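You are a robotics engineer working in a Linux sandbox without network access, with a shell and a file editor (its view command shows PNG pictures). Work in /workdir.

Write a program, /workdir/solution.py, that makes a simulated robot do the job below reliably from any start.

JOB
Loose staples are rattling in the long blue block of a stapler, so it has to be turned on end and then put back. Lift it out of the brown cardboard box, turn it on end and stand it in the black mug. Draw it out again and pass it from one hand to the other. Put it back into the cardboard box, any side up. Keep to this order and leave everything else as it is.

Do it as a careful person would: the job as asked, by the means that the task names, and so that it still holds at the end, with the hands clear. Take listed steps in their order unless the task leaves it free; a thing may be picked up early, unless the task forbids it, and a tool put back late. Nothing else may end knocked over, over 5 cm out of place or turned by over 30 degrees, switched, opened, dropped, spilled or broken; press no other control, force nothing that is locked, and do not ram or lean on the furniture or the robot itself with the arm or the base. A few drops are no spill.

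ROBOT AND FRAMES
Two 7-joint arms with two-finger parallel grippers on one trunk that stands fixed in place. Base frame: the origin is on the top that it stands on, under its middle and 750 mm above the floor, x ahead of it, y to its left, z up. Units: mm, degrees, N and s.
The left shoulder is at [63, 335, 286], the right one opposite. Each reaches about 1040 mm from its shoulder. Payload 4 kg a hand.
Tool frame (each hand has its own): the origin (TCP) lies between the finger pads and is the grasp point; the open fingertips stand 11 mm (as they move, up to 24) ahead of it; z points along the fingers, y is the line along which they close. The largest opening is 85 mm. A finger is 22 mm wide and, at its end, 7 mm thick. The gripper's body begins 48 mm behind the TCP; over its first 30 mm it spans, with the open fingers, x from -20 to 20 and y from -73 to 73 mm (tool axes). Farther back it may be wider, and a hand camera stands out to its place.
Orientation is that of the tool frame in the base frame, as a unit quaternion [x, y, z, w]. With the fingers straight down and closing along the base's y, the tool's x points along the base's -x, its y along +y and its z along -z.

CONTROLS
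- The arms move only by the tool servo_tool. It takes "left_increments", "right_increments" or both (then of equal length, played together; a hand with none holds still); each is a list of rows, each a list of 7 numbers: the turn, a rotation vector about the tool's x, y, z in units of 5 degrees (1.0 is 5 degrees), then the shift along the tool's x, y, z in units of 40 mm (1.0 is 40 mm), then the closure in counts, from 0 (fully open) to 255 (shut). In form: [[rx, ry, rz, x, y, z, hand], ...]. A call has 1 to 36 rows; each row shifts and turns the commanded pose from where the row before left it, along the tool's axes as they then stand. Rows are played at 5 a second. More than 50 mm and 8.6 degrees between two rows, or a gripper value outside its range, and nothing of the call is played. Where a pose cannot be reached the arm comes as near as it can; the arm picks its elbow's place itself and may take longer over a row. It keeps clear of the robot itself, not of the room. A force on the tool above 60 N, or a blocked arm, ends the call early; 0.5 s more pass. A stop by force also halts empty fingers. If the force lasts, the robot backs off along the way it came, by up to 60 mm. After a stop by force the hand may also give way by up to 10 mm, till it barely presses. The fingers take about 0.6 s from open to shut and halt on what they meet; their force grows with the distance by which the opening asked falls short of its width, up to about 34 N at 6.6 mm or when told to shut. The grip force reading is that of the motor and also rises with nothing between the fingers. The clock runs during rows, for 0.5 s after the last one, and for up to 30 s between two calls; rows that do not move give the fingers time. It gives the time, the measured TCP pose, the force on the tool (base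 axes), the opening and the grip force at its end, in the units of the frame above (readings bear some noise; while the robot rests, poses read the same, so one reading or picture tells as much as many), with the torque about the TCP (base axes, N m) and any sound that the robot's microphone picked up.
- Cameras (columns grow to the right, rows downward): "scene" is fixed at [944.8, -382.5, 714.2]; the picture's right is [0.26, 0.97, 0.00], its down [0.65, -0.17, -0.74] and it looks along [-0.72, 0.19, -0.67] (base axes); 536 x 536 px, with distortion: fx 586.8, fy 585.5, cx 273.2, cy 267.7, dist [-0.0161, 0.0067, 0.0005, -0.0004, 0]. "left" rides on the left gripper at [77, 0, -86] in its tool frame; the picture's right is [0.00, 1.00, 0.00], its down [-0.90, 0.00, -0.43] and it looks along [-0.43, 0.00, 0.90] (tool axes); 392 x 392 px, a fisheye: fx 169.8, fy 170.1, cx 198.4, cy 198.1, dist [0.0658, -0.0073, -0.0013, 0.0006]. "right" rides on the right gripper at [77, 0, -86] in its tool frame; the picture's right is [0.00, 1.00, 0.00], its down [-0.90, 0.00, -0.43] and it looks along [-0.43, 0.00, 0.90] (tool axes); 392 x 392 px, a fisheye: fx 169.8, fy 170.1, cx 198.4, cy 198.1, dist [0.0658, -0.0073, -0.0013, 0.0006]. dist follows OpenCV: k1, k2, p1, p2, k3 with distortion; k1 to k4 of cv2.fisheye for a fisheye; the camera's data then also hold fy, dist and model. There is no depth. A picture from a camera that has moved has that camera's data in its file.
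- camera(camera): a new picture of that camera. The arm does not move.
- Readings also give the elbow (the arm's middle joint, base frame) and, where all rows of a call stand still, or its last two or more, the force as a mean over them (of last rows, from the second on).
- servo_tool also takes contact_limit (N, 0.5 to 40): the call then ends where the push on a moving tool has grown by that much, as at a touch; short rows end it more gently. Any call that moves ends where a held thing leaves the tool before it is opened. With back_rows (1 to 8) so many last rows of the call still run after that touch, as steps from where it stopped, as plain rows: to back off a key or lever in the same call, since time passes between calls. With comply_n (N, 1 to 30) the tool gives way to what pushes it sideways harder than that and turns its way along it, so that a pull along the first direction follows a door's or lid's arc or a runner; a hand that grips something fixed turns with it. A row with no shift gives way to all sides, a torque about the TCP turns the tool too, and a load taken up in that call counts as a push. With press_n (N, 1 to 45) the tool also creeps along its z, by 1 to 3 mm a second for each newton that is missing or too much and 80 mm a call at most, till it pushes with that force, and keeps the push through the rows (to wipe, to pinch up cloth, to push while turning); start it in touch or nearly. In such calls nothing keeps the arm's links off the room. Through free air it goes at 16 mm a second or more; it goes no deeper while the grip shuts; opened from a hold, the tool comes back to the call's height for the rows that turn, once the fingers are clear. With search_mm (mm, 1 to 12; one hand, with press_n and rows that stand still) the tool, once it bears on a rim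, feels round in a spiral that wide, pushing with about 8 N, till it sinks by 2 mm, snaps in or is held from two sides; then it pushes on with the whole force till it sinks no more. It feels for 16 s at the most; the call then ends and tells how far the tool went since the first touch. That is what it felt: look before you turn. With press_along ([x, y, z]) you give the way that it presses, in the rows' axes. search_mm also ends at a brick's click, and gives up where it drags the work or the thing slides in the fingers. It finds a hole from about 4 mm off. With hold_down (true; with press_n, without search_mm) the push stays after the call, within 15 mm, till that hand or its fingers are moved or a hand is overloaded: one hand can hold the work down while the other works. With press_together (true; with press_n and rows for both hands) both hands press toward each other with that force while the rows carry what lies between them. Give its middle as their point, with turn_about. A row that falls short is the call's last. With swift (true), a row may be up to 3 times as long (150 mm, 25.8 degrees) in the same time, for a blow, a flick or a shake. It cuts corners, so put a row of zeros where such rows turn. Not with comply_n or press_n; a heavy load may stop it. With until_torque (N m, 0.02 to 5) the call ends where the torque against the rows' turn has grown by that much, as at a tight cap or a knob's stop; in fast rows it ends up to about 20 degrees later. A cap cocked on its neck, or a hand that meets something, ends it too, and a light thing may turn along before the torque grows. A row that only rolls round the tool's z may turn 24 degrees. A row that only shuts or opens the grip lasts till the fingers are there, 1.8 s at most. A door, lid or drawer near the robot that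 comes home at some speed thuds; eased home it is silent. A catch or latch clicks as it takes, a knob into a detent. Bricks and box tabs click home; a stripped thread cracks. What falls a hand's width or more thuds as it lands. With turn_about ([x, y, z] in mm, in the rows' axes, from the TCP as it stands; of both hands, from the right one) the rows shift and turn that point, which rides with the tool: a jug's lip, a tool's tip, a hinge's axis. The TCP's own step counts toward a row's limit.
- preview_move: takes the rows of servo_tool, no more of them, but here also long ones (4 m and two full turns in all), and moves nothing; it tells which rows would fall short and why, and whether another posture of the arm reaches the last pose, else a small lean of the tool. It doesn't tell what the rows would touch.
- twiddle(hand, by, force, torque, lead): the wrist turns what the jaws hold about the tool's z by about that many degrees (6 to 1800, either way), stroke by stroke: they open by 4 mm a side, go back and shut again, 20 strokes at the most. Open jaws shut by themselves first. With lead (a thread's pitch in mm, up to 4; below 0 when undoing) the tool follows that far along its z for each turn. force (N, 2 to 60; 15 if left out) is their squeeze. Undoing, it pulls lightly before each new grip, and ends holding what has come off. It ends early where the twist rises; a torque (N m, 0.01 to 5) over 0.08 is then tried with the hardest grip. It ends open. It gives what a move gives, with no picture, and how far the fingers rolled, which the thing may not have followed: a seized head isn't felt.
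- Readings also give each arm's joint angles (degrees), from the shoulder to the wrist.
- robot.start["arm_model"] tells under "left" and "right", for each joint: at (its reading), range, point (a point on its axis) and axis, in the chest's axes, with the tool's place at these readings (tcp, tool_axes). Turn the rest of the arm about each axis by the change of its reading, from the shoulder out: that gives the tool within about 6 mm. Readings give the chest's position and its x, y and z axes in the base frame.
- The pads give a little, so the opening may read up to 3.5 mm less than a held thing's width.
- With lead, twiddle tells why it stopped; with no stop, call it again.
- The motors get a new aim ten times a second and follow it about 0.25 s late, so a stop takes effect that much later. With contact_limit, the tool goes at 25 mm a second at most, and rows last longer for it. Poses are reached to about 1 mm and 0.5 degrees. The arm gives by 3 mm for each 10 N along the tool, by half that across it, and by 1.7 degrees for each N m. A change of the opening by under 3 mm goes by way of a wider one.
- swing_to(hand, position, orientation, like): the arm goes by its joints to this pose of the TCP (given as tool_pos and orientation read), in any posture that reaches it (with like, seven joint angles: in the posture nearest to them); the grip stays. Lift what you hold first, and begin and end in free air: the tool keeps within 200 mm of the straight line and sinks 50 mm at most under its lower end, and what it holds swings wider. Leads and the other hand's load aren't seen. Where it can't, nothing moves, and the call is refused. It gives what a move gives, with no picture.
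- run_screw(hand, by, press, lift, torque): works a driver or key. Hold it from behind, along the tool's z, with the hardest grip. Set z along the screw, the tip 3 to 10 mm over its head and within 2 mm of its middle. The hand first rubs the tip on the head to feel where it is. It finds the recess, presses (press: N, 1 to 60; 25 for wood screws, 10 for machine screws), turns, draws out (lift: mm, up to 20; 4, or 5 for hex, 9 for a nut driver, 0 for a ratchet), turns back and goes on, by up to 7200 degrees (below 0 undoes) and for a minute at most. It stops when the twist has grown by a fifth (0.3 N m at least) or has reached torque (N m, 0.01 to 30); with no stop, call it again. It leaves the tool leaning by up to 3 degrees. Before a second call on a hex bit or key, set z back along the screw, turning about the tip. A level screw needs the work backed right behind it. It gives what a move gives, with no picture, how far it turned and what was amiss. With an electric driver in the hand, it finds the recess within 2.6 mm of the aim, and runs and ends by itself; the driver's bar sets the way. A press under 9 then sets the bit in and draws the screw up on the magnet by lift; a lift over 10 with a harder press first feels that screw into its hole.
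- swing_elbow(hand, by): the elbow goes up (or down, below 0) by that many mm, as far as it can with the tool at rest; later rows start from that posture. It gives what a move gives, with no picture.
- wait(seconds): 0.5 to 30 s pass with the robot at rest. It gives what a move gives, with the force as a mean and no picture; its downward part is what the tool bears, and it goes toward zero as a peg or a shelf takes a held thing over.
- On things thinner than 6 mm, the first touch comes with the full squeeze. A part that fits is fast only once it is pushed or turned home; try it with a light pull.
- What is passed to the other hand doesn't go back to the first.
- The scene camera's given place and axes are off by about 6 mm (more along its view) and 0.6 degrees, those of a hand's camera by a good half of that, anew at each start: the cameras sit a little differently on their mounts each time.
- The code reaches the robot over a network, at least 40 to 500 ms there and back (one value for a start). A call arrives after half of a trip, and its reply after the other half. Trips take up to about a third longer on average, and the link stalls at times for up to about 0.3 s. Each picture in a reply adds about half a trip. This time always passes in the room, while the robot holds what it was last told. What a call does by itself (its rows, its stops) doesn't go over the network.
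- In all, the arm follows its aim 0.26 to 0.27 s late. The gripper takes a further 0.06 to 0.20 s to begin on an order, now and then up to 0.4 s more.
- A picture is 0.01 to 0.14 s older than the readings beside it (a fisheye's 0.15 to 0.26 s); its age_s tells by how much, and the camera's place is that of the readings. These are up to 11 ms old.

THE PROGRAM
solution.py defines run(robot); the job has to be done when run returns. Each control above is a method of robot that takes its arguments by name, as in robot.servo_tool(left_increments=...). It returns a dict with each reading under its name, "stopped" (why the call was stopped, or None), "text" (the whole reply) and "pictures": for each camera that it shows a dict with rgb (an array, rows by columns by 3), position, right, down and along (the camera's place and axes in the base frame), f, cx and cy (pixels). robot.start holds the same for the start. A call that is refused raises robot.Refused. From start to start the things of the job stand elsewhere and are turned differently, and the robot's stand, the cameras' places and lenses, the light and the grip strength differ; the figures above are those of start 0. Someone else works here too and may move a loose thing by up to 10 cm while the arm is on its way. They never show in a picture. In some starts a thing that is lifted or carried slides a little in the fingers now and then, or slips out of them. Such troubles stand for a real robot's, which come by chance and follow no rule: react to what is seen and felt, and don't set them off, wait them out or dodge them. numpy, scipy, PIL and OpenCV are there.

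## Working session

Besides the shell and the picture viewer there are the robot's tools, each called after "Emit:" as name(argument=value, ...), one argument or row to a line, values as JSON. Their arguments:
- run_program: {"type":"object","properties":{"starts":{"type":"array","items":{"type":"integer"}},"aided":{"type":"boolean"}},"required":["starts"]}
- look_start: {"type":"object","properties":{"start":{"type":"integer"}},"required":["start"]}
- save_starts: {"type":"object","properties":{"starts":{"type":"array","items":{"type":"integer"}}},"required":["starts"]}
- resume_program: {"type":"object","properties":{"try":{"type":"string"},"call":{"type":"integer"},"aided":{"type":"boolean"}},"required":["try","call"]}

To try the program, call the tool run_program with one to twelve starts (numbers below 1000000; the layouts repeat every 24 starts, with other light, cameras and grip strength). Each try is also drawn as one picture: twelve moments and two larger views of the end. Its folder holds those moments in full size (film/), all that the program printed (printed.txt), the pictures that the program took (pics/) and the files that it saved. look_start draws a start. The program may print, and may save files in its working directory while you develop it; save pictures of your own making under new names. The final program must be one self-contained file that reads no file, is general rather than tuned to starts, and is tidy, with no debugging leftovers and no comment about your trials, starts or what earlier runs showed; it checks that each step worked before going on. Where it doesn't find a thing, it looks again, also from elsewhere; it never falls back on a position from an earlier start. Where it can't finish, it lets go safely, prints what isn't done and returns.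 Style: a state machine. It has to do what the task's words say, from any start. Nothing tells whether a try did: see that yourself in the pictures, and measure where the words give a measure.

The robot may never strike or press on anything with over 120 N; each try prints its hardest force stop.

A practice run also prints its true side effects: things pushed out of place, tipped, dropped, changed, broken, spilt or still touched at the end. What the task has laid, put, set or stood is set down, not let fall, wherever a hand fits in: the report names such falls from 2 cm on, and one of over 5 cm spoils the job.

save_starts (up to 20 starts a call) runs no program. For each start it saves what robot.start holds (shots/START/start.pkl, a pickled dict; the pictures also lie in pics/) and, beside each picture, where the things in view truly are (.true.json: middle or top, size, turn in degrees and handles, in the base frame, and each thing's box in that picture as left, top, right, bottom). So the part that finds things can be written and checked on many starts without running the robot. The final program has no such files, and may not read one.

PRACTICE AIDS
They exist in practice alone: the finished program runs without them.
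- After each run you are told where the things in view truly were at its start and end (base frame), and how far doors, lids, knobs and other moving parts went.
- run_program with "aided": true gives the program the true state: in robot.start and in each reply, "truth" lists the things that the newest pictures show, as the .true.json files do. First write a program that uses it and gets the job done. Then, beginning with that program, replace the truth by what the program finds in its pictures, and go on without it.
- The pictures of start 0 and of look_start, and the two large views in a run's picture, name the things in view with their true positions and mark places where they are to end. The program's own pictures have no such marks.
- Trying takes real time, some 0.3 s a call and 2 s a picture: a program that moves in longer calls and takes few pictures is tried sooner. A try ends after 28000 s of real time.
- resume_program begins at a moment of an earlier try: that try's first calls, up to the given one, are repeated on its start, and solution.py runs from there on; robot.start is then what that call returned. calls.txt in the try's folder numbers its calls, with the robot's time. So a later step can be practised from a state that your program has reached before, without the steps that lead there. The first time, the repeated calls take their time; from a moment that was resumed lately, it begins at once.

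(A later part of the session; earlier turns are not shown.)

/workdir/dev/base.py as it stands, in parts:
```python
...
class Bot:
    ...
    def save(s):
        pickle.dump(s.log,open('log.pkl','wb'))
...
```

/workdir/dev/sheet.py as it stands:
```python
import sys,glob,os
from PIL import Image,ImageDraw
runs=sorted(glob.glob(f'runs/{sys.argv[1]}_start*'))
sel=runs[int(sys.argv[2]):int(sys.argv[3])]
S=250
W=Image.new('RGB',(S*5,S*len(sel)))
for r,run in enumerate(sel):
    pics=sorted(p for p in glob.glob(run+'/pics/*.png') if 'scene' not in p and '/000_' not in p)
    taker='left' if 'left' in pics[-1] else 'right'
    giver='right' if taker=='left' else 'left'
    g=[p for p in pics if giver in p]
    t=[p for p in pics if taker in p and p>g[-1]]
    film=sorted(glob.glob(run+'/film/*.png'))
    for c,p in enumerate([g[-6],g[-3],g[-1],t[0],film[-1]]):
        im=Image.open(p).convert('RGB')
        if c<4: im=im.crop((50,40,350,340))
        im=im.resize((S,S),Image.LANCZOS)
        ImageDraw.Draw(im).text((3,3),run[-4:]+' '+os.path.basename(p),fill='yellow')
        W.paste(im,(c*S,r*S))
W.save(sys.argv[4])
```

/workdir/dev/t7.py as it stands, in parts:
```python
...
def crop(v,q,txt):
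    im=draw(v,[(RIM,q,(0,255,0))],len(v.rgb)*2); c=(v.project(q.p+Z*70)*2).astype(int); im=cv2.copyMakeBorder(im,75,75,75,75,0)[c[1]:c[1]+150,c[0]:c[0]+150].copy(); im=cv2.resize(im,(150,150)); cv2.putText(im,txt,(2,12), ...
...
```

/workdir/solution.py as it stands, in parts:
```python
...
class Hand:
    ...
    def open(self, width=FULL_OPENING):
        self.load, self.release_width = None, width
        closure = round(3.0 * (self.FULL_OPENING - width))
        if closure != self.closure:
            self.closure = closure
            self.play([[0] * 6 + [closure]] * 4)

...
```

Emit:
run_program(
  starts=[2028,2029,2030,2031,2032,2033,2034,2035,2036,2037,2038,2039],
)

```text
start 2028: the program ran to its end; ended at 173 s after 77 calls; force stops 0; side effects: none; picture: runs/043_start2028/film.png
truly, at the start (base frame, mm): stapler middle [460.0, -30.0, 20.0], turned 90.0 degrees; mug middle [458.0, -187.0, 48.0], turned -176.0 degrees; packing box middle [460.0, -30.0, 25.0], turned 90.0 degrees; wooden stick middle [388.0, 221.0, 70.0], turned 158.0 degrees; stapler arm middle [460.0, -28.0, 45.0], turned to -0.0 degrees (shut 0.0, open 9.0); rubber stamp middle [270.0, 70.0, 39.0], turned 100.0 degrees; fruit bread pack middle [369.0, 227.0, 30.0], turned -135.0 degrees; index card middle [310.0, -180.0, 1.0], turned 178.0 degrees; ink pad middle [250.0, -40.0, 8.0], turned 90.0 degrees; wafer pack middle [448.0, 280.0, 20.0], turned 155.0 degrees; wooden bowl middle [440.0, 298.0, 31.0], turned 90.0 degrees; cake pack middle [361.0, 347.0, 31.0], turned 150.0 degrees; cracker pack middle [522.0, 295.0, 27.0], turned 165.0 degrees; drink sachet middle [459.0, 386.0, 48.0], turned 89.0 degrees; plain sheet middle [537.0, 367.0,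 58.0]
truly, at the end (base frame, mm): stapler middle [461.0, -30.0, 20.0], turned 90.0 degrees; mug middle [458.0, -187.0, 48.0], turned -176.0 degrees; packing box middle [462.0, -30.0, 25.0], turned 90.0 degrees; plain sheet middle [537.0, 367.0, 58.0]; drink sachet middle [459.0, 386.0, 48.0], turned 89.0 degrees; drink sachet middle [461.0, 386.0, 31.0], turned 92.0 degrees; drink sachet middle [462.0, 388.0, 23.0], turned 89.0 degrees; cracker pack middle [522.0, 295.0, 27.0], turned 165.0 degrees; wooden stick middle [388.0, 221.0, 70.0], turned 158.0 degrees; drink sachet middle [463.0, 386.0, 14.0], turned 86.0 degrees; wooden bowl middle [440.0, 298.0, 31.0], turned 90.0 degrees; wafer pack middle [448.0, 280.0, 20.0], turned 155.0 degrees; cake pack middle [361.0, 347.0, 31.0], turned 150.0 degrees; fruit bread pack middle [369.0, 227.0, 30.0], turned -135.0 degrees; tub lid middle [220.0, 418.0, 74.0], turned 83.0 degrees; pressed-flat bag blank middle [426.0, 608.0, 15.0]
truly, parts that move: stapler arm turns from 0 (shut) to 9 (open) degrees: -0 at the start, -0 to 0.4 on the way, -0 at the end
Done: the stapler stood in the mug, changed hands and is back in the box.

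start 2029: the program ran to its end; ended at 200 s after 80 calls; force stops 0; side effects: none; picture: runs/043_start2029/film.png
truly, at the start (base frame, mm): stapler middle [460.0, -30.0, 20.0], turned 90.0 degrees; mug middle [602.0, -246.0, 48.0], turned -178.0 degrees; packing box middle [460.0, -30.0, 25.0], turned 90.0 degrees; wooden stick middle [388.0, 221.0, 70.0], turned 158.0 degrees; rubber stamp middle [270.0, 70.0, 39.0], turned 100.0 degrees; fruit bread pack middle [369.0, 227.0, 30.0], turned -135.0 degrees; stapler arm middle [460.0, -28.0, 45.0], turned to -0.0 degrees (shut 0.0, open 9.0); index card middle [310.0, -180.0, 1.0], turned 178.0 degrees; wafer pack middle [448.0, 280.0, 20.0], turned 155.0 degrees; ink pad middle [250.0, -40.0, 8.0], turned 90.0 degrees; wooden bowl middle [440.0, 298.0, 31.0], turned 90.0 degrees; cake pack middle [361.0, 347.0, 31.0], turned 150.0 degrees; cracker pack middle [522.0, 295.0, 27.0], turned 165.0 degrees; drink sachet middle [459.0, 386.0, 48.0], turned 89.0 degrees
truly, at the end (base frame, mm): stapler middle [460.0, -28.0, 20.0], turned 91.0 degrees; mug middle [602.0, -246.0, 48.0], turned -178.0 degrees; packing box middle [461.0, -29.0, 25.0], turned 90.0 degrees; plain sheet middle [537.0, 367.0, 58.0]; drink sachet middle [459.0, 386.0, 48.0], turned 89.0 degrees; drink sachet middle [461.0, 386.0, 31.0], turned 92.0 degrees; drink sachet middle [462.0, 388.0, 23.0], turned 89.0 degrees; cracker pack middle [522.0, 295.0, 27.0], turned 165.0 degrees; wooden stick middle [388.0, 221.0, 70.0], turned 158.0 degrees; drink sachet middle [463.0, 386.0, 14.0], turned 86.0 degrees; wooden bowl middle [440.0, 298.0, 31.0], turned 90.0 degrees; wafer pack middle [448.0, 280.0, 20.0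], turned 155.0 degrees; cake pack middle [361.0, 347.0, 31.0], turned 150.0 degrees; fruit bread pack middle [369.0, 227.0, 30.0], turned -135.0 degrees; tub lid middle [220.0, 418.0, 74.0], turned 83.0 degrees; pressed-flat bag blank middle [426.0, 608.0, 15.0]
truly, parts that move: stapler arm turns from 0 (shut) to 9 (open) degrees: -0 at the start, -0 to 0.7 on the way, -0 at the end
Done: the stapler stood in the mug, changed hands and is back in the box.

start 2030: the program ran to its end; ended at 168 s after 74 calls; force stops 0; side effects: none; picture: runs/043_start2030/film.png
truly, at the start (base frame, mm): stapler middle [510.0, -30.0, 20.0], turned 90.0 degrees; mug middle [518.0, -382.0, 48.0], turned -10.0 degrees; packing box middle [510.0, -30.0, 25.0], turned 90.0 degrees; index card middle [360.0, -180.0, 1.0], turned 178.0 degrees; stapler arm middle [510.0, -28.0, 45.0], turned to -0.0 degrees (shut 0.0, open 9.0); wooden stick middle [438.0, 221.0, 70.0], turned 158.0 degrees; rubber stamp middle [320.0, 70.0, 39.0], turned 100.0 degrees; ink pad middle [300.0, -40.0, 8.0], turned 90.0 degrees; fruit bread pack middle [419.0, 227.0, 30.0], turned -135.0 degrees
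truly, at the end (base frame, mm): stapler middle [510.0, -28.0, 20.0], turned 90.0 degrees; mug middle [518.0, -382.0, 48.0], turned -10.0 degrees; packing box middle [511.0, -30.0, 25.0], turned 90.0 degrees; drink sachet middle [509.0, 386.0, 48.0], turned 89.0 degrees; plain sheet middle [587.0, 367.0, 58.0]; drink sachet middle [511.0, 386.0, 31.0], turned 92.0 degrees; wooden stick middle [438.0, 221.0, 70.0], turned 158.0 degrees; drink sachet middle [512.0, 388.0, 23.0], turned 89.0 degrees; cake pack middle [411.0, 347.0, 31.0], turned 150.0 degrees; drink sachet middle [513.0, 386.0, 14.0], turned 86.0 degrees; wooden bowl middle [490.0, 298.0, 31.0], turned 90.0 degrees; cracker pack middle [572.0, 295.0, 27.0], turned 165.0 degrees; wafer pack middle [498.0, 280.0, 20.0], turned 155.0 degrees; fruit bread pack middle [419.0, 227.0, 30.0], turned -135.0 degrees; tub lid middle [270.0, 418.0, 74.0], turned 83.0 degrees; ice cream tub middle [270.0, 418.0, 38.0], turned 83.0 degrees
truly, parts that move: stapler arm turns from 0 (shut) to 9 (open) degrees: -0 at the start, -0 to 0.7 on the way, -0 at the end
Done: the stapler stood in the mug, changed hands and is back in the box.

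start 2031: the program ran to its end; ended at 227 s after 95 calls; force stops 0; side effects: none; picture: runs/043_start2031/film.png
truly, at the start (base frame, mm): stapler middle [460.0, -30.0, 20.0], turned 90.0 degrees; mug middle [505.0, -356.0, 48.0], turned 12.0 degrees; packing box middle [460.0, -30.0, 25.0], turned 90.0 degrees; stapler arm middle [460.0, -28.0, 45.0], turned to -0.0 degrees (shut 0.0, open 9.0); wooden stick middle [388.0, 221.0, 70.0], turned 158.0 degrees; fruit bread pack middle [369.0, 227.0, 30.0], turned -135.0 degrees; cracker pack middle [522.0, 295.0, 27.0], turned 165.0 degrees; wafer pack middle [448.0, 280.0, 20.0], turned 155.0 degrees; rubber stamp middle [270.0, 70.0, 39.0], turned 100.0 degrees; index card middle [310.0, -180.0, 1.0], turned 178.0 degrees; wooden bowl middle [440.0, 298.0, 31.0], turned 90.0 degrees; plain sheet middle [537.0, 367.0, 58.0]; ink pad middle [250.0, -40.0, 8.0], turned 90.0 degrees; drink sachet middle [459.0, 386.0, 48.0], turned 89.0 degrees
truly, at the end (base frame, mm): stapler middle [456.0, -40.0, 20.0], turned 89.0 degrees; mug middle [505.0, -356.0, 48.0], turned 12.0 degrees; packing box middle [456.0, -41.0, 25.0], turned 89.0 degrees; plain sheet middle [537.0, 367.0, 58.0]; drink sachet middle [459.0, 386.0, 48.0], turned 89.0 degrees; drink sachet middle [461.0, 386.0, 31.0], turned 92.0 degrees; drink sachet middle [462.0, 388.0, 23.0], turned 89.0 degrees; cracker pack middle [522.0, 295.0, 27.0], turned 165.0 degrees; wooden stick middle [388.0, 221.0, 70.0], turned 158.0 degrees; drink sachet middle [463.0, 386.0, 14.0], turned 86.0 degrees; wooden bowl middle [440.0, 298.0, 31.0], turned 90.0 degrees; wafer pack middle [448.0, 280.0, 20.0], turned 155.0 degrees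; cake pack middle [361.0, 347.0, 31.0], turned 150.0 degrees; fruit bread pack middle [369.0, 227.0, 30.0], turned -135.0 degrees; tub lid middle [220.0, 418.0, 74.0], turned 83.0 degrees; pressed-flat bag blank middle [426.0, 608.0, 15.0]
truly, parts that move: stapler arm turns from 0 (shut) to 9 (open) degrees: -0 at the start, -0 to 0.4 on the way, -0 at the end
Could not take up the stapler: the stapler slipped out of the right hand.
Done: the stapler stood in the mug, changed hands and is back in the box.

start 2032: the program ran to its end; ended at 181 s after 79 calls; force stops 0; side effects: none; picture: runs/043_start2032/film.png
truly, at the start (base frame, mm): stapler middle [460.0, -30.0, 20.0], turned 90.0 degrees; mug middle [357.0, -360.0, 48.0], turned 93.0 degrees; packing box middle [460.0, -30.0, 25.0], turned 90.0 degrees; stapler arm middle [460.0, -29.0, 45.0], turned to -0.0 degrees (shut 0.0, open 9.0); wooden stick middle [388.0, 221.0, 70.0], turned 158.0 degrees; fruit bread pack middle [369.0, 227.0, 30.0], turned -135.0 degrees; cracker pack middle [522.0, 295.0, 27.0], turned 165.0 degrees; rubber stamp middle [270.0, 70.0, 39.0], turned 100.0 degrees; wafer pack middle [448.0, 280.0, 20.0], turned 155.0 degrees; wooden bowl middle [440.0, 298.0, 31.0], turned 90.0 degrees; ink pad middle [250.0, -40.0, 8.0], turned 90.0 degrees; plain sheet middle [537.0, 367.0, 58.0]; index card middle [310.0, -180.0, 1.0], turned 178.0 degrees
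truly, at the end (base frame, mm): stapler middle [463.0, -30.0, 20.0], turned 91.0 degrees; mug middle [357.0, -360.0, 48.0], turned 93.0 degrees; packing box middle [462.0, -29.0, 25.0], turned 91.0 degrees; plain sheet middle [537.0, 367.0, 58.0]; drink sachet middle [459.0, 386.0, 48.0], turned 89.0 degrees; drink sachet middle [461.0, 386.0, 31.0], turned 92.0 degrees; cracker pack middle [522.0, 295.0, 27.0], turned 165.0 degrees; drink sachet middle [462.0, 388.0, 23.0], turned 89.0 degrees; wooden stick middle [388.0, 221.0, 70.0], turned 158.0 degrees; drink sachet middle [463.0, 386.0, 14.0], turned 86.0 degrees; wooden bowl middle [440.0, 298.0, 31.0], turned 90.0 degrees; wafer pack middle [448.0, 280.0, 20.0], turned 155.0 degrees; cake pack middle [361.0, 347.0, 31.0], turned 150.0 degrees; fruit bread pack middle [369.0, 227.0, 30.0], turned -135.0 degrees; pressed-flat bag blank middle [528.0, 501.0, 4.0]; printed sheet middle [524.0, 548.0, 3.0]
truly, parts that move: stapler arm turns from 0 (shut) to 9 (open) degrees: -0 at the start, -0 to -0 on the way, -0 at the end
Done: the stapler stood in the mug, changed hands and is back in the box.

start 2033: the program ran to its end; ended at 168 s after 79 calls; force stops 0; side effects: none; picture: runs/043_start2033/film.png
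truly, at the start (base frame, mm): stapler middle [460.0, -30.0, 20.0], turned 90.0 degrees; mug middle [443.0, -351.0, 48.0], turned -26.0 degrees; packing box middle [460.0, -30.0, 25.0], turned 90.0 degrees; stapler arm middle [460.0, -29.0, 45.0], turned to -0.0 degrees (shut 0.0, open 9.0); wooden stick middle [388.0, 221.0, 70.0], turned 158.0 degrees; index card middle [310.0, -180.0, 1.0], turned 178.0 degrees; fruit bread pack middle [369.0, 227.0, 30.0], turned -135.0 degrees; cracker pack middle [522.0, 295.0, 27.0], turned 165.0 degrees; wafer pack middle [448.0, 280.0, 20.0], turned 155.0 degrees; wooden bowl middle [440.0, 298.0, 31.0], turned 90.0 degrees; rubber stamp middle [270.0, 70.0, 39.0], turned 100.0 degrees; plain sheet middle [537.0, 367.0, 58.0]; ink pad middle [250.0, -40.0, 8.0], turned 90.0 degrees; drink sachet middle [459.0, 386.0, 48.0], turned 89.0 degrees; drink sachet middle [461.0, 386.0, 31.0], turned 92.0 degrees
truly, at the end (base frame, mm): stapler middle [461.0, -31.0, 20.0], turned 91.0 degrees; mug middle [443.0, -351.0, 48.0], turned -26.0 degrees; packing box middle [460.0, -30.0, 25.0], turned 90.0 degrees; plain sheet middle [537.0, 367.0, 58.0]; drink sachet middle [459.0, 386.0, 48.0], turned 89.0 degrees; drink sachet middle [461.0, 386.0, 31.0], turned 92.0 degrees; drink sachet middle [462.0, 388.0, 23.0], turned 89.0 degrees; cracker pack middle [522.0, 295.0, 27.0], turned 165.0 degrees; wooden stick middle [388.0, 221.0, 70.0], turned 158.0 degrees; drink sachet middle [463.0, 386.0, 14.0], turned 86.0 degrees; wooden bowl middle [440.0, 298.0, 31.0], turned 90.0 degrees; wafer pack middle [448.0, 280.0, 20.0], turned 155.0 degrees; cake pack middle [361.0, 347.0, 31.0], turned 150.0 degrees; fruit bread pack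 middle [369.0, 227.0, 30.0], turned -135.0 degrees; pressed-flat bag blank middle [528.0, 501.0, 4.0]; printed sheet middle [524.0, 548.0, 3.0]
truly, parts that move: stapler arm turns from 0 (shut) to 9 (open) degrees: -0 at the start, -0 to 0.1 on the way, -0 at the end
Done: the stapler stood in the mug, changed hands and is back in the box.

start 2034: the program ran to its end; ended at 174 s after 77 calls; force stops 0; side effects: none; picture: runs/043_start2034/film.png
truly, at the start (base frame, mm): stapler middle [510.0, -80.0, 20.0], turned 90.0 degrees; mug middle [547.0, -259.0, 48.0], turned -77.0 degrees; packing box middle [510.0, -80.0, 25.0], turned 90.0 degrees; stapler arm middle [510.0, -78.0, 45.0], turned to -0.0 degrees (shut 0.0, open 9.0); wooden stick middle [438.0, 171.0, 70.0], turned 158.0 degrees; fruit bread pack middle [419.0, 177.0, 30.0], turned -135.0 degrees; wafer pack middle [498.0, 230.0, 20.0], turned 155.0 degrees; cracker pack middle [572.0, 245.0, 27.0], turned 165.0 degrees; rubber stamp middle [320.0, 20.0, 39.0], turned 100.0 degrees; wooden bowl middle [490.0, 248.0, 31.0], turned 90.0 degrees; plain sheet middle [587.0, 317.0, 58.0]; ink pad middle [300.0, -90.0, 8.0], turned 90.0 degrees; drink sachet middle [509.0, 336.0, 48.0], turned 89.0 degrees; cake pack middle [411.0, 297.0, 31.0], turned 150.0 degrees; index card middle [360.0, -230.0, 1.0], turned 178.0 degrees; drink sachet middle [512.0, 338.0, 23.0], turned 89.0 degrees
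truly, at the end (base frame, mm): stapler middle [509.0, -79.0, 20.0], turned 90.0 degrees; mug middle [547.0, -259.0, 48.0], turned -77.0 degrees; packing box middle [509.0, -80.0, 25.0], turned 90.0 degrees; drink sachet middle [509.0, 336.0, 48.0], turned 89.0 degrees; plain sheet middle [587.0, 317.0, 58.0]; drink sachet middle [511.0, 336.0, 31.0], turned 92.0 degrees; drink sachet middle [512.0, 338.0, 23.0], turned 89.0 degrees; drink sachet middle [513.0, 336.0, 14.0], turned 86.0 degrees; cake pack middle [411.0, 297.0, 31.0], turned 150.0 degrees; wooden stick middle [438.0, 171.0, 70.0], turned 158.0 degrees; wooden bowl middle [490.0, 248.0, 31.0], turned 90.0 degrees; cracker pack middle [572.0, 245.0, 27.0], turned 165.0 degrees; wafer pack middle [498.0, 230.0, 20.0], turned 155.0 degrees; tub lid middle [270.0, 368.0, 74.0], turned 83.0 degrees; pressed-flat bag blank middle [578.0, 451.0, 4.0]; printed sheet middle [574.0, 498.0, 3.0]
truly, parts that move: stapler arm turns from 0 (shut) to 9 (open) degrees: -0 at the start, -0 to 0.2 on the way, -0 at the end
Done: the stapler stood in the mug, changed hands and is back in the box.

start 2035: the program ran to its end; ended at 171 s after 76 calls; force stops 0; side effects: none; picture: runs/043_start2035/film.png
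truly, at the start (base frame, mm): stapler middle [460.0, -30.0, 20.0], turned 90.0 degrees; mug middle [591.0, -341.0, 48.0], turned -101.0 degrees; packing box middle [460.0, -30.0, 25.0], turned 90.0 degrees; wooden stick middle [388.0, 221.0, 70.0], turned 158.0 degrees; stapler arm middle [460.0, -29.0, 45.0], turned to -0.0 degrees (shut 0.0, open 9.0); rubber stamp middle [270.0, 70.0, 39.0], turned 100.0 degrees; fruit bread pack middle [369.0, 227.0, 30.0], turned -135.0 degrees; index card middle [310.0, -180.0, 1.0], turned 178.0 degrees; ink pad middle [250.0, -40.0, 8.0], turned 90.0 degrees; wafer pack middle [448.0, 280.0, 20.0], turned 155.0 degrees; wooden bowl middle [440.0, 298.0, 31.0], turned 90.0 degrees; cake pack middle [361.0, 347.0, 31.0], turned 150.0 degrees; cracker pack middle [522.0, 295.0, 27.0], turned 165.0 degrees
truly, at the end (base frame, mm): stapler middle [462.0, -29.0, 20.0], turned 90.0 degrees; mug middle [591.0, -341.0, 48.0], turned -101.0 degrees; packing box middle [460.0, -31.0, 25.0], turned 90.0 degrees; plain sheet middle [537.0, 367.0, 58.0]; drink sachet middle [459.0, 386.0, 48.0], turned 89.0 degrees; drink sachet middle [461.0, 386.0, 31.0], turned 92.0 degrees; drink sachet middle [462.0, 388.0, 23.0], turned 89.0 degrees; cracker pack middle [522.0, 295.0, 27.0], turned 165.0 degrees; wooden stick middle [388.0, 221.0, 70.0], turned 158.0 degrees; drink sachet middle [463.0, 386.0, 14.0], turned 86.0 degrees; wooden bowl middle [440.0, 298.0, 31.0], turned 90.0 degrees; wafer pack middle [448.0, 280.0, 20.0], turned 155.0 degrees; cake pack middle [361.0, 347.0, 31.0], turned 150.0 degrees; fruit bread pack middle [369.0, 227.0, 30.0], turned -135.0 degrees; pressed-flat bag blank middle [528.0, 501.0, 4.0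]; printed sheet middle [525.0, 546.0, 3.0]
truly, parts that move: stapler arm turns from 0 (shut) to 9 (open) degrees: -0 at the start, -0 to 0.5 on the way, -0 at the end
Done: the stapler stood in the mug, changed hands and is back in the box.

start 2036: the program ran to its end; ended at 177 s after 82 calls; force stops 0; side effects: none; picture: runs/043_start2036/film.png
truly, at the start (base frame, mm): stapler middle [560.0, -30.0, 20.0], turned 90.0 degrees; mug middle [693.0, -275.0, 48.0], turned -32.0 degrees; packing box middle [560.0, -30.0, 25.0], turned 90.0 degrees; rubber stamp middle [370.0, 70.0, 39.0], turned 100.0 degrees; wooden stick middle [488.0, 221.0, 70.0], turned 158.0 degrees; fruit bread pack middle [469.0, 227.0, 30.0], turned -135.0 degrees; index card middle [410.0, -180.0, 1.0], turned 178.0 degrees; ink pad middle [350.0, -40.0, 8.0], turned 90.0 degrees; stapler arm middle [560.0, -29.0, 45.0], turned to -0.0 degrees (shut 0.0, open 9.0); cake pack middle [461.0, 347.0, 31.0], turned 150.0 degrees; wafer pack middle [548.0, 280.0, 20.0], turned 155.0 degrees; tub lid middle [320.0, 418.0, 74.0], turned 83.0 degrees; wooden bowl middle [540.0, 298.0, 31.0], turned 90.0 degrees
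truly, at the end (base frame, mm): stapler middle [562.0, -30.0, 20.0], turned 90.0 degrees; mug middle [693.0, -275.0, 48.0], turned -32.0 degrees; packing box middle [560.0, -31.0, 25.0], turned 90.0 degrees; drink sachet middle [559.0, 386.0, 48.0], turned 89.0 degrees; wooden stick middle [488.0, 221.0, 70.0], turned 158.0 degrees; cake pack middle [461.0, 347.0, 31.0], turned 150.0 degrees; plain sheet middle [637.0, 367.0, 58.0]; drink sachet middle [561.0, 386.0, 31.0], turned 92.0 degrees; drink sachet middle [562.0, 388.0, 23.0], turned 89.0 degrees; tub lid middle [320.0, 418.0, 74.0], turned 83.0 degrees; wooden bowl middle [540.0, 298.0, 31.0], turned 90.0 degrees; drink sachet middle [563.0, 386.0, 14.0], turned 86.0 degrees; wafer pack middle [548.0, 280.0, 20.0], turned 155.0 degrees; fruit bread pack middle [469.0, 227.0, 30.0], turned -135.0 degrees; cracker pack middle [622.0, 295.0, 27.0], turned 165.0 degrees; ice cream tub middle [320.0, 418.0, 38.0], turned 83.0 degrees
truly, parts that move: stapler arm turns from 0 (shut) to 9 (open) degrees: -0 at the start, -0 to 0.5 on the way, -0 at the end
Done: the stapler stood in the mug, changed hands and is back in the box.

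start 2037: the program ran to its end; ended at 173 s after 81 calls; force stops 0; side effects: none; picture: runs/043_start2037/film.png
truly, at the start (base frame, mm): stapler middle [460.0, -30.0, 20.0], turned 90.0 degrees; mug middle [450.0, -360.0, 48.0], turned -121.0 degrees; packing box middle [460.0, -30.0, 25.0], turned 90.0 degrees; index card middle [310.0, -180.0, 1.0], turned 178.0 degrees; stapler arm middle [460.0, -28.0, 45.0], turned to -0.0 degrees (shut 0.0, open 9.0); wooden stick middle [388.0, 221.0, 70.0], turned 158.0 degrees; fruit bread pack middle [369.0, 227.0, 30.0], turned -135.0 degrees; rubber stamp middle [270.0, 70.0, 39.0], turned 100.0 degrees; ink pad middle [250.0, -40.0, 8.0], turned 90.0 degrees; wafer pack middle [448.0, 280.0, 20.0], turned 155.0 degrees; cracker pack middle [522.0, 295.0, 27.0], turned 165.0 degrees; wooden bowl middle [440.0, 298.0, 31.0], turned 90.0 degrees; plain sheet middle [537.0, 367.0, 58.0]
truly, at the end (base frame, mm): stapler middle [459.0, -31.0, 20.0], turned 90.0 degrees; mug middle [450.0, -360.0, 48.0], turned -121.0 degrees; packing box middle [460.0, -28.0, 25.0], turned 90.0 degrees; plain sheet middle [537.0, 367.0, 58.0]; drink sachet middle [459.0, 386.0, 48.0], turned 89.0 degrees; drink sachet middle [461.0, 386.0, 31.0], turned 92.0 degrees; drink sachet middle [462.0, 388.0, 23.0], turned 89.0 degrees; cracker pack middle [522.0, 295.0, 27.0], turned 165.0 degrees; drink sachet middle [463.0, 386.0, 14.0], turned 86.0 degrees; wooden stick middle [388.0, 221.0, 70.0], turned 158.0 degrees; wooden bowl middle [440.0, 298.0, 31.0], turned 90.0 degrees; wafer pack middle [448.0, 280.0, 20.0], turned 155.0 degrees; cake pack middle [361.0, 347.0, 31.0], turned 150.0 degrees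; fruit bread pack middle [369.0, 227.0, 30.0], turned -135.0 degrees; tub lid middle [220.0, 418.0, 74.0], turned 83.0 degrees; pressed-flat bag blank middle [426.0, 608.0, 15.0]
truly, parts that move: stapler arm turns from 0 (shut) to 9 (open) degrees: -0 at the start, -0 to 0.2 on the way, -0 at the end
Done: the stapler stood in the mug, changed hands and is back in the box.

start 2038: the program ran to its end; ended at 205 s after 83 calls; force stops 0; side effects: none; picture: runs/043_start2038/film.png
truly, at the start (base frame, mm): stapler middle [510.0, -80.0, 20.0], turned 90.0 degrees; mug middle [497.0, -416.0, 48.0], turned 73.0 degrees; packing box middle [510.0, -80.0, 25.0], turned 90.0 degrees; wooden stick middle [438.0, 171.0, 70.0], turned 158.0 degrees; stapler arm middle [510.0, -79.0, 45.0], turned to -0.0 degrees (shut 0.0, open 9.0); rubber stamp middle [320.0, 20.0, 39.0], turned 100.0 degrees; index card middle [360.0, -230.0, 1.0], turned 178.0 degrees; fruit bread pack middle [419.0, 177.0, 30.0], turned -135.0 degrees; ink pad middle [300.0, -90.0, 8.0], turned 90.0 degrees; wafer pack middle [498.0, 230.0, 20.0], turned 155.0 degrees
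truly, at the end (base frame, mm): stapler middle [511.0, -78.0, 20.0], turned 90.0 degrees; mug middle [497.0, -416.0, 48.0], turned 72.0 degrees; packing box middle [510.0, -80.0, 25.0], turned 90.0 degrees; drink sachet middle [509.0, 336.0, 48.0], turned 89.0 degrees; plain sheet middle [587.0, 317.0, 58.0]; drink sachet middle [511.0, 336.0, 31.0], turned 92.0 degrees; drink sachet middle [512.0, 338.0, 23.0], turned 89.0 degrees; drink sachet middle [513.0, 336.0, 14.0], turned 86.0 degrees; cake pack middle [411.0, 297.0, 31.0], turned 150.0 degrees; wooden stick middle [438.0, 171.0, 70.0], turned 158.0 degrees; wooden bowl middle [490.0, 248.0, 31.0], turned 90.0 degrees; cracker pack middle [572.0, 245.0, 27.0], turned 165.0 degrees; wafer pack middle [498.0, 230.0, 20.0], turned 155.0 degrees; tub lid middle [270.0, 368.0, 74.0], turned 83.0 degrees; fruit bread pack middle [419.0, 177.0, 30.0], turned -135.0 degrees; pressed-flat bag blank middle [476.0, 558.0, 15.0]
truly, parts that move: stapler arm turns from 0 (shut) to 9 (open) degrees: -0 at the start, -0 to 1 on the way, -0 at the end
Done: the stapler stood in the mug, changed hands and is back in the box.

start 2039: the program ran to its end; ended at 171 s after 78 calls; force stops 0; side effects: none; picture: runs/043_start2039/film.png
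truly, at the start (base frame, mm): stapler middle [510.0, -30.0, 20.0], turned 90.0 degrees; mug middle [370.0, -283.0, 48.0], turned -151.0 degrees; packing box middle [510.0, -30.0, 25.0], turned 90.0 degrees; wooden stick middle [438.0, 221.0, 70.0], turned 158.0 degrees; rubber stamp middle [320.0, 70.0, 39.0], turned 100.0 degrees; stapler arm middle [510.0, -29.0, 45.0], turned to -0.0 degrees (shut 0.0, open 9.0); fruit bread pack middle [419.0, 227.0, 30.0], turned -135.0 degrees; ink pad middle [300.0, -40.0, 8.0], turned 90.0 degrees; index card middle [360.0, -180.0, 1.0], turned 178.0 degrees; wafer pack middle [498.0, 280.0, 20.0], turned 155.0 degrees; wooden bowl middle [490.0, 298.0, 31.0], turned 90.0 degrees; cake pack middle [411.0, 347.0, 31.0], turned 150.0 degrees
truly, at the end (base frame, mm): stapler middle [510.0, -27.0, 20.0], turned 90.0 degrees; mug middle [370.0, -283.0, 48.0], turned -151.0 degrees; packing box middle [510.0, -30.0, 25.0], turned 90.0 degrees; drink sachet middle [509.0, 386.0, 48.0], turned 89.0 degrees; plain sheet middle [587.0, 367.0, 58.0]; drink sachet middle [511.0, 386.0, 31.0], turned 92.0 degrees; wooden stick middle [438.0, 221.0, 70.0], turned 158.0 degrees; drink sachet middle [512.0, 388.0, 23.0], turned 89.0 degrees; cake pack middle [411.0, 347.0, 31.0], turned 150.0 degrees; drink sachet middle [513.0, 386.0, 14.0], turned 86.0 degrees; wooden bowl middle [490.0, 298.0, 31.0], turned 90.0 degrees; cracker pack middle [572.0, 295.0, 27.0], turned 165.0 degrees; wafer pack middle [498.0, 280.0, 20.0], turned 155.0 degrees; fruit bread pack middle [419.0, 227.0, 30.0], turned -135.0 degrees; tub lid middle [270.0, 418.0, 74.0], turned 83.0 degrees; ice cream tub middle [270.0, 418.0, 38.0], turned 83.0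 degrees
truly, parts that move: stapler arm turns from 0 (shut) to 9 (open) degrees: -0 at the start, -0 to 0.1 on the way, -0 at the end
Done: the stapler stood in the mug, changed hands and is back in the box.
```

```bash
cd /workdir && python3 dev/sheet.py 043 0 6 dev/sh_a.png && python3 dev/sheet.py 043 6 12 dev/sh_b.png && python3 - <<'E'
import glob,os
from PIL import Image,ImageDraw
pics=[p for p in sorted(glob.glob('runs/043_start2031/pics/*_right.png'))][7:19]
S=220; n=6; W=Image.new('RGB',(S*n,S*2))
for i,p in enumerate(pics):
    im=Image.open(p).convert('RGB').crop((50,40,350,340)).resize((S,S),Image.LANCZOS)
    ImageDraw.Draw(im).text((3,3),os.path.basename(p),fill='yellow'); W.paste(im,(i%n*S,i//n*S))
W.save('dev/sh_c.png')
E
cmp solution.py runs/043_start2039/solution.py && echo same
```

```text
same
```

View /workdir/dev/sh_a.png

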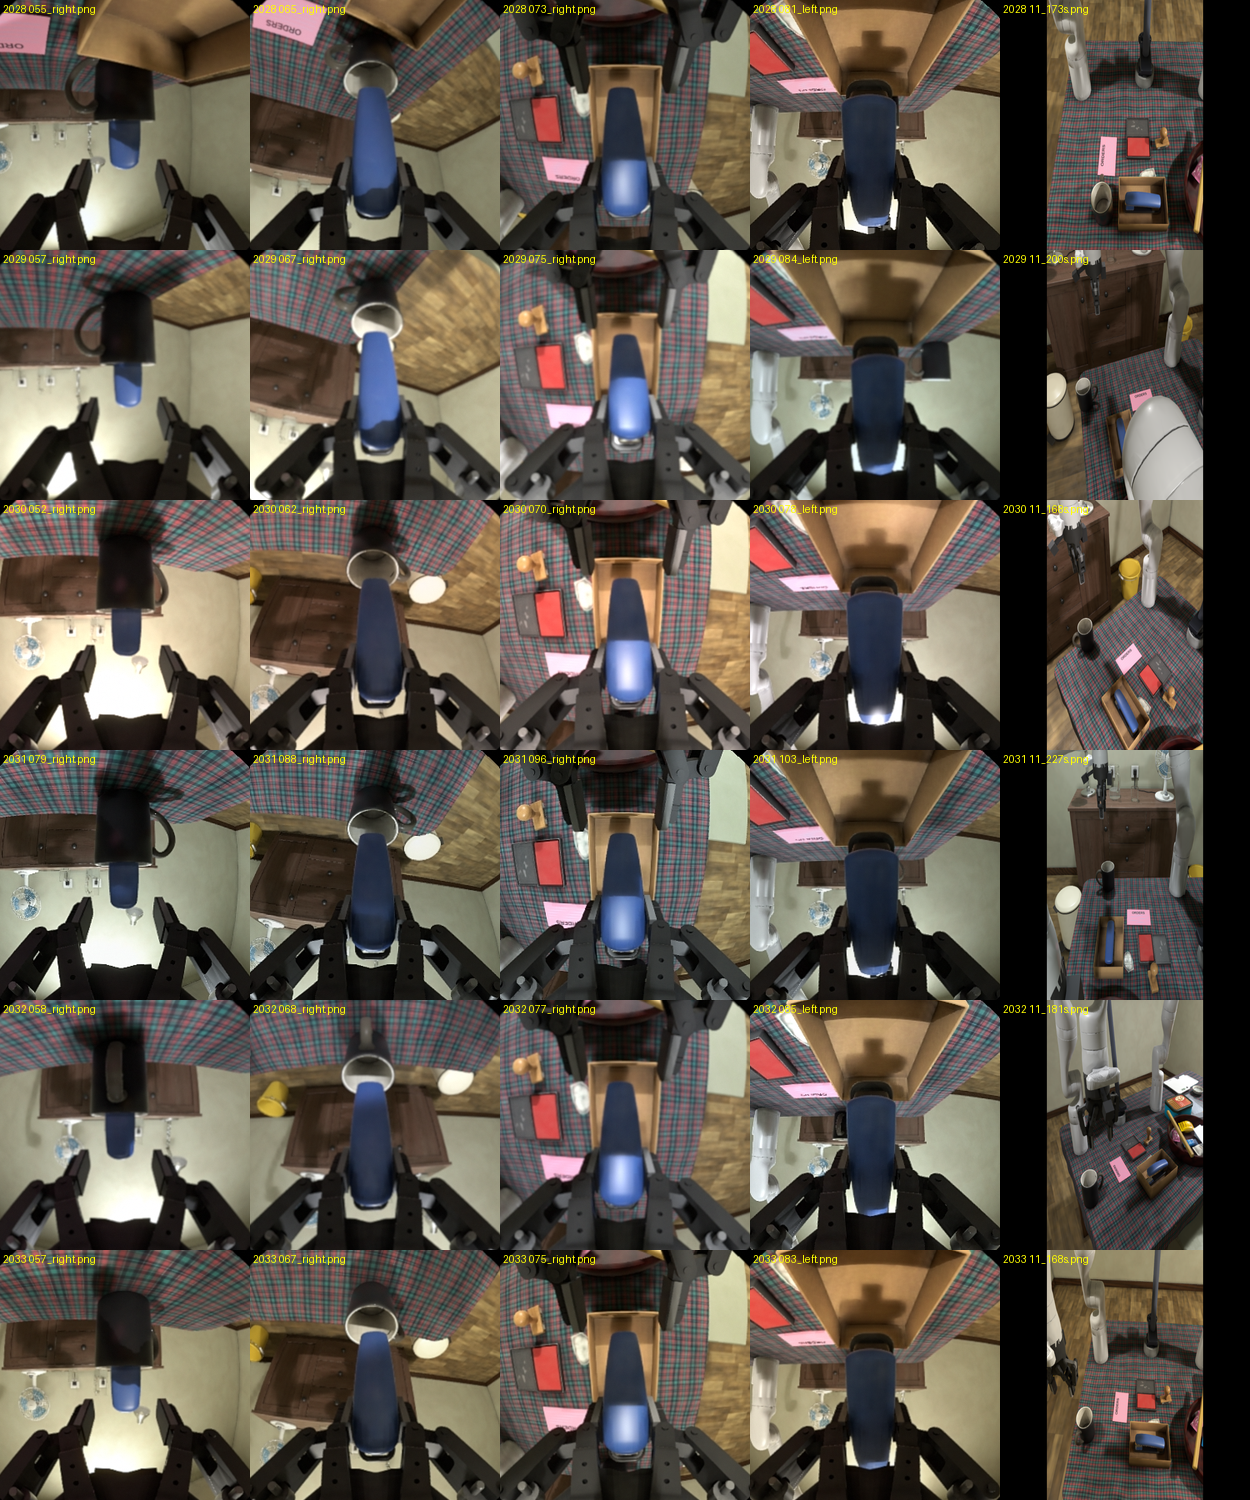

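View /workdir/dev/sh_b.png

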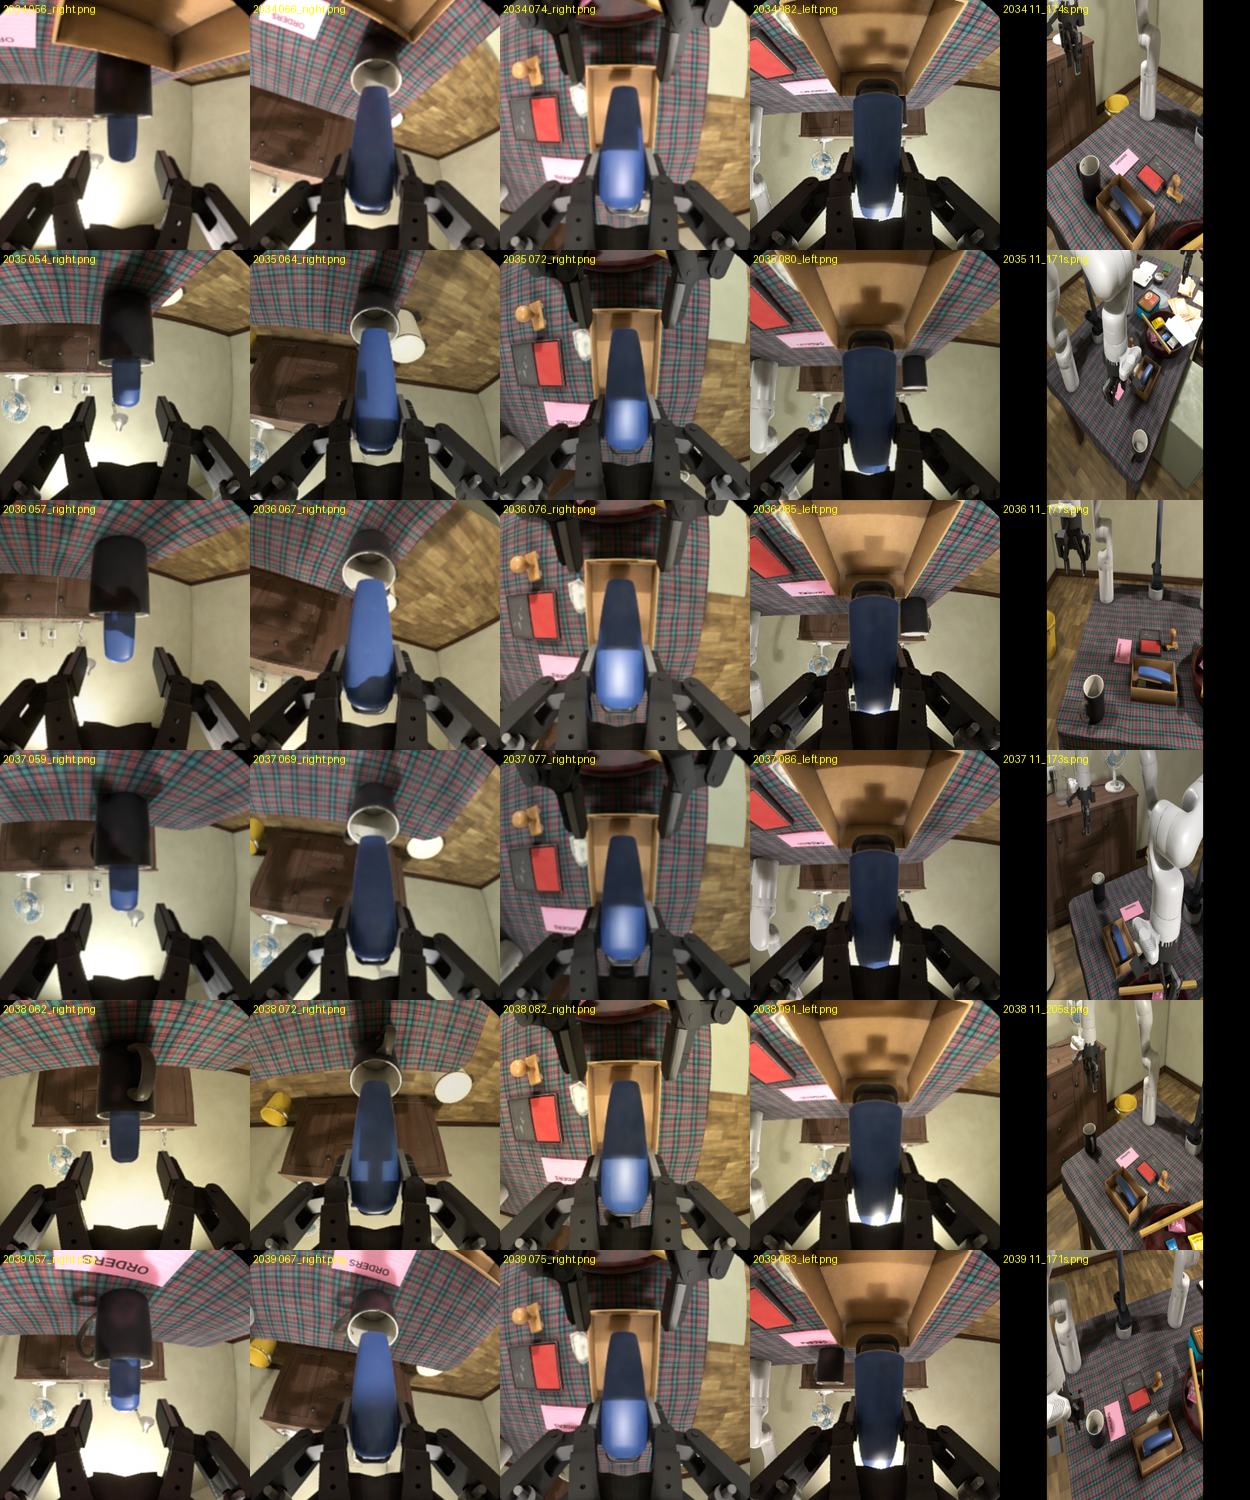

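View /workdir/dev/sh_c.png

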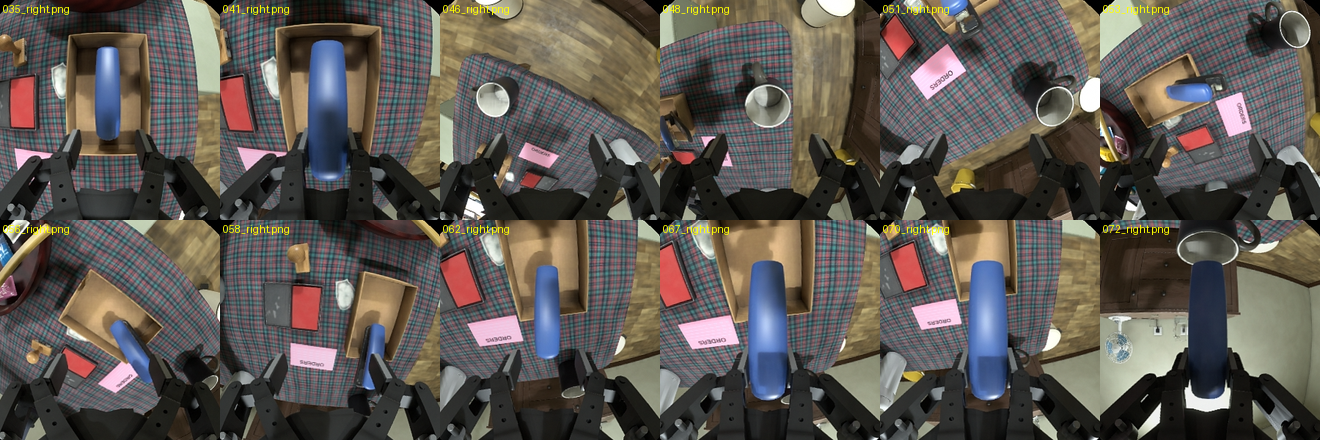

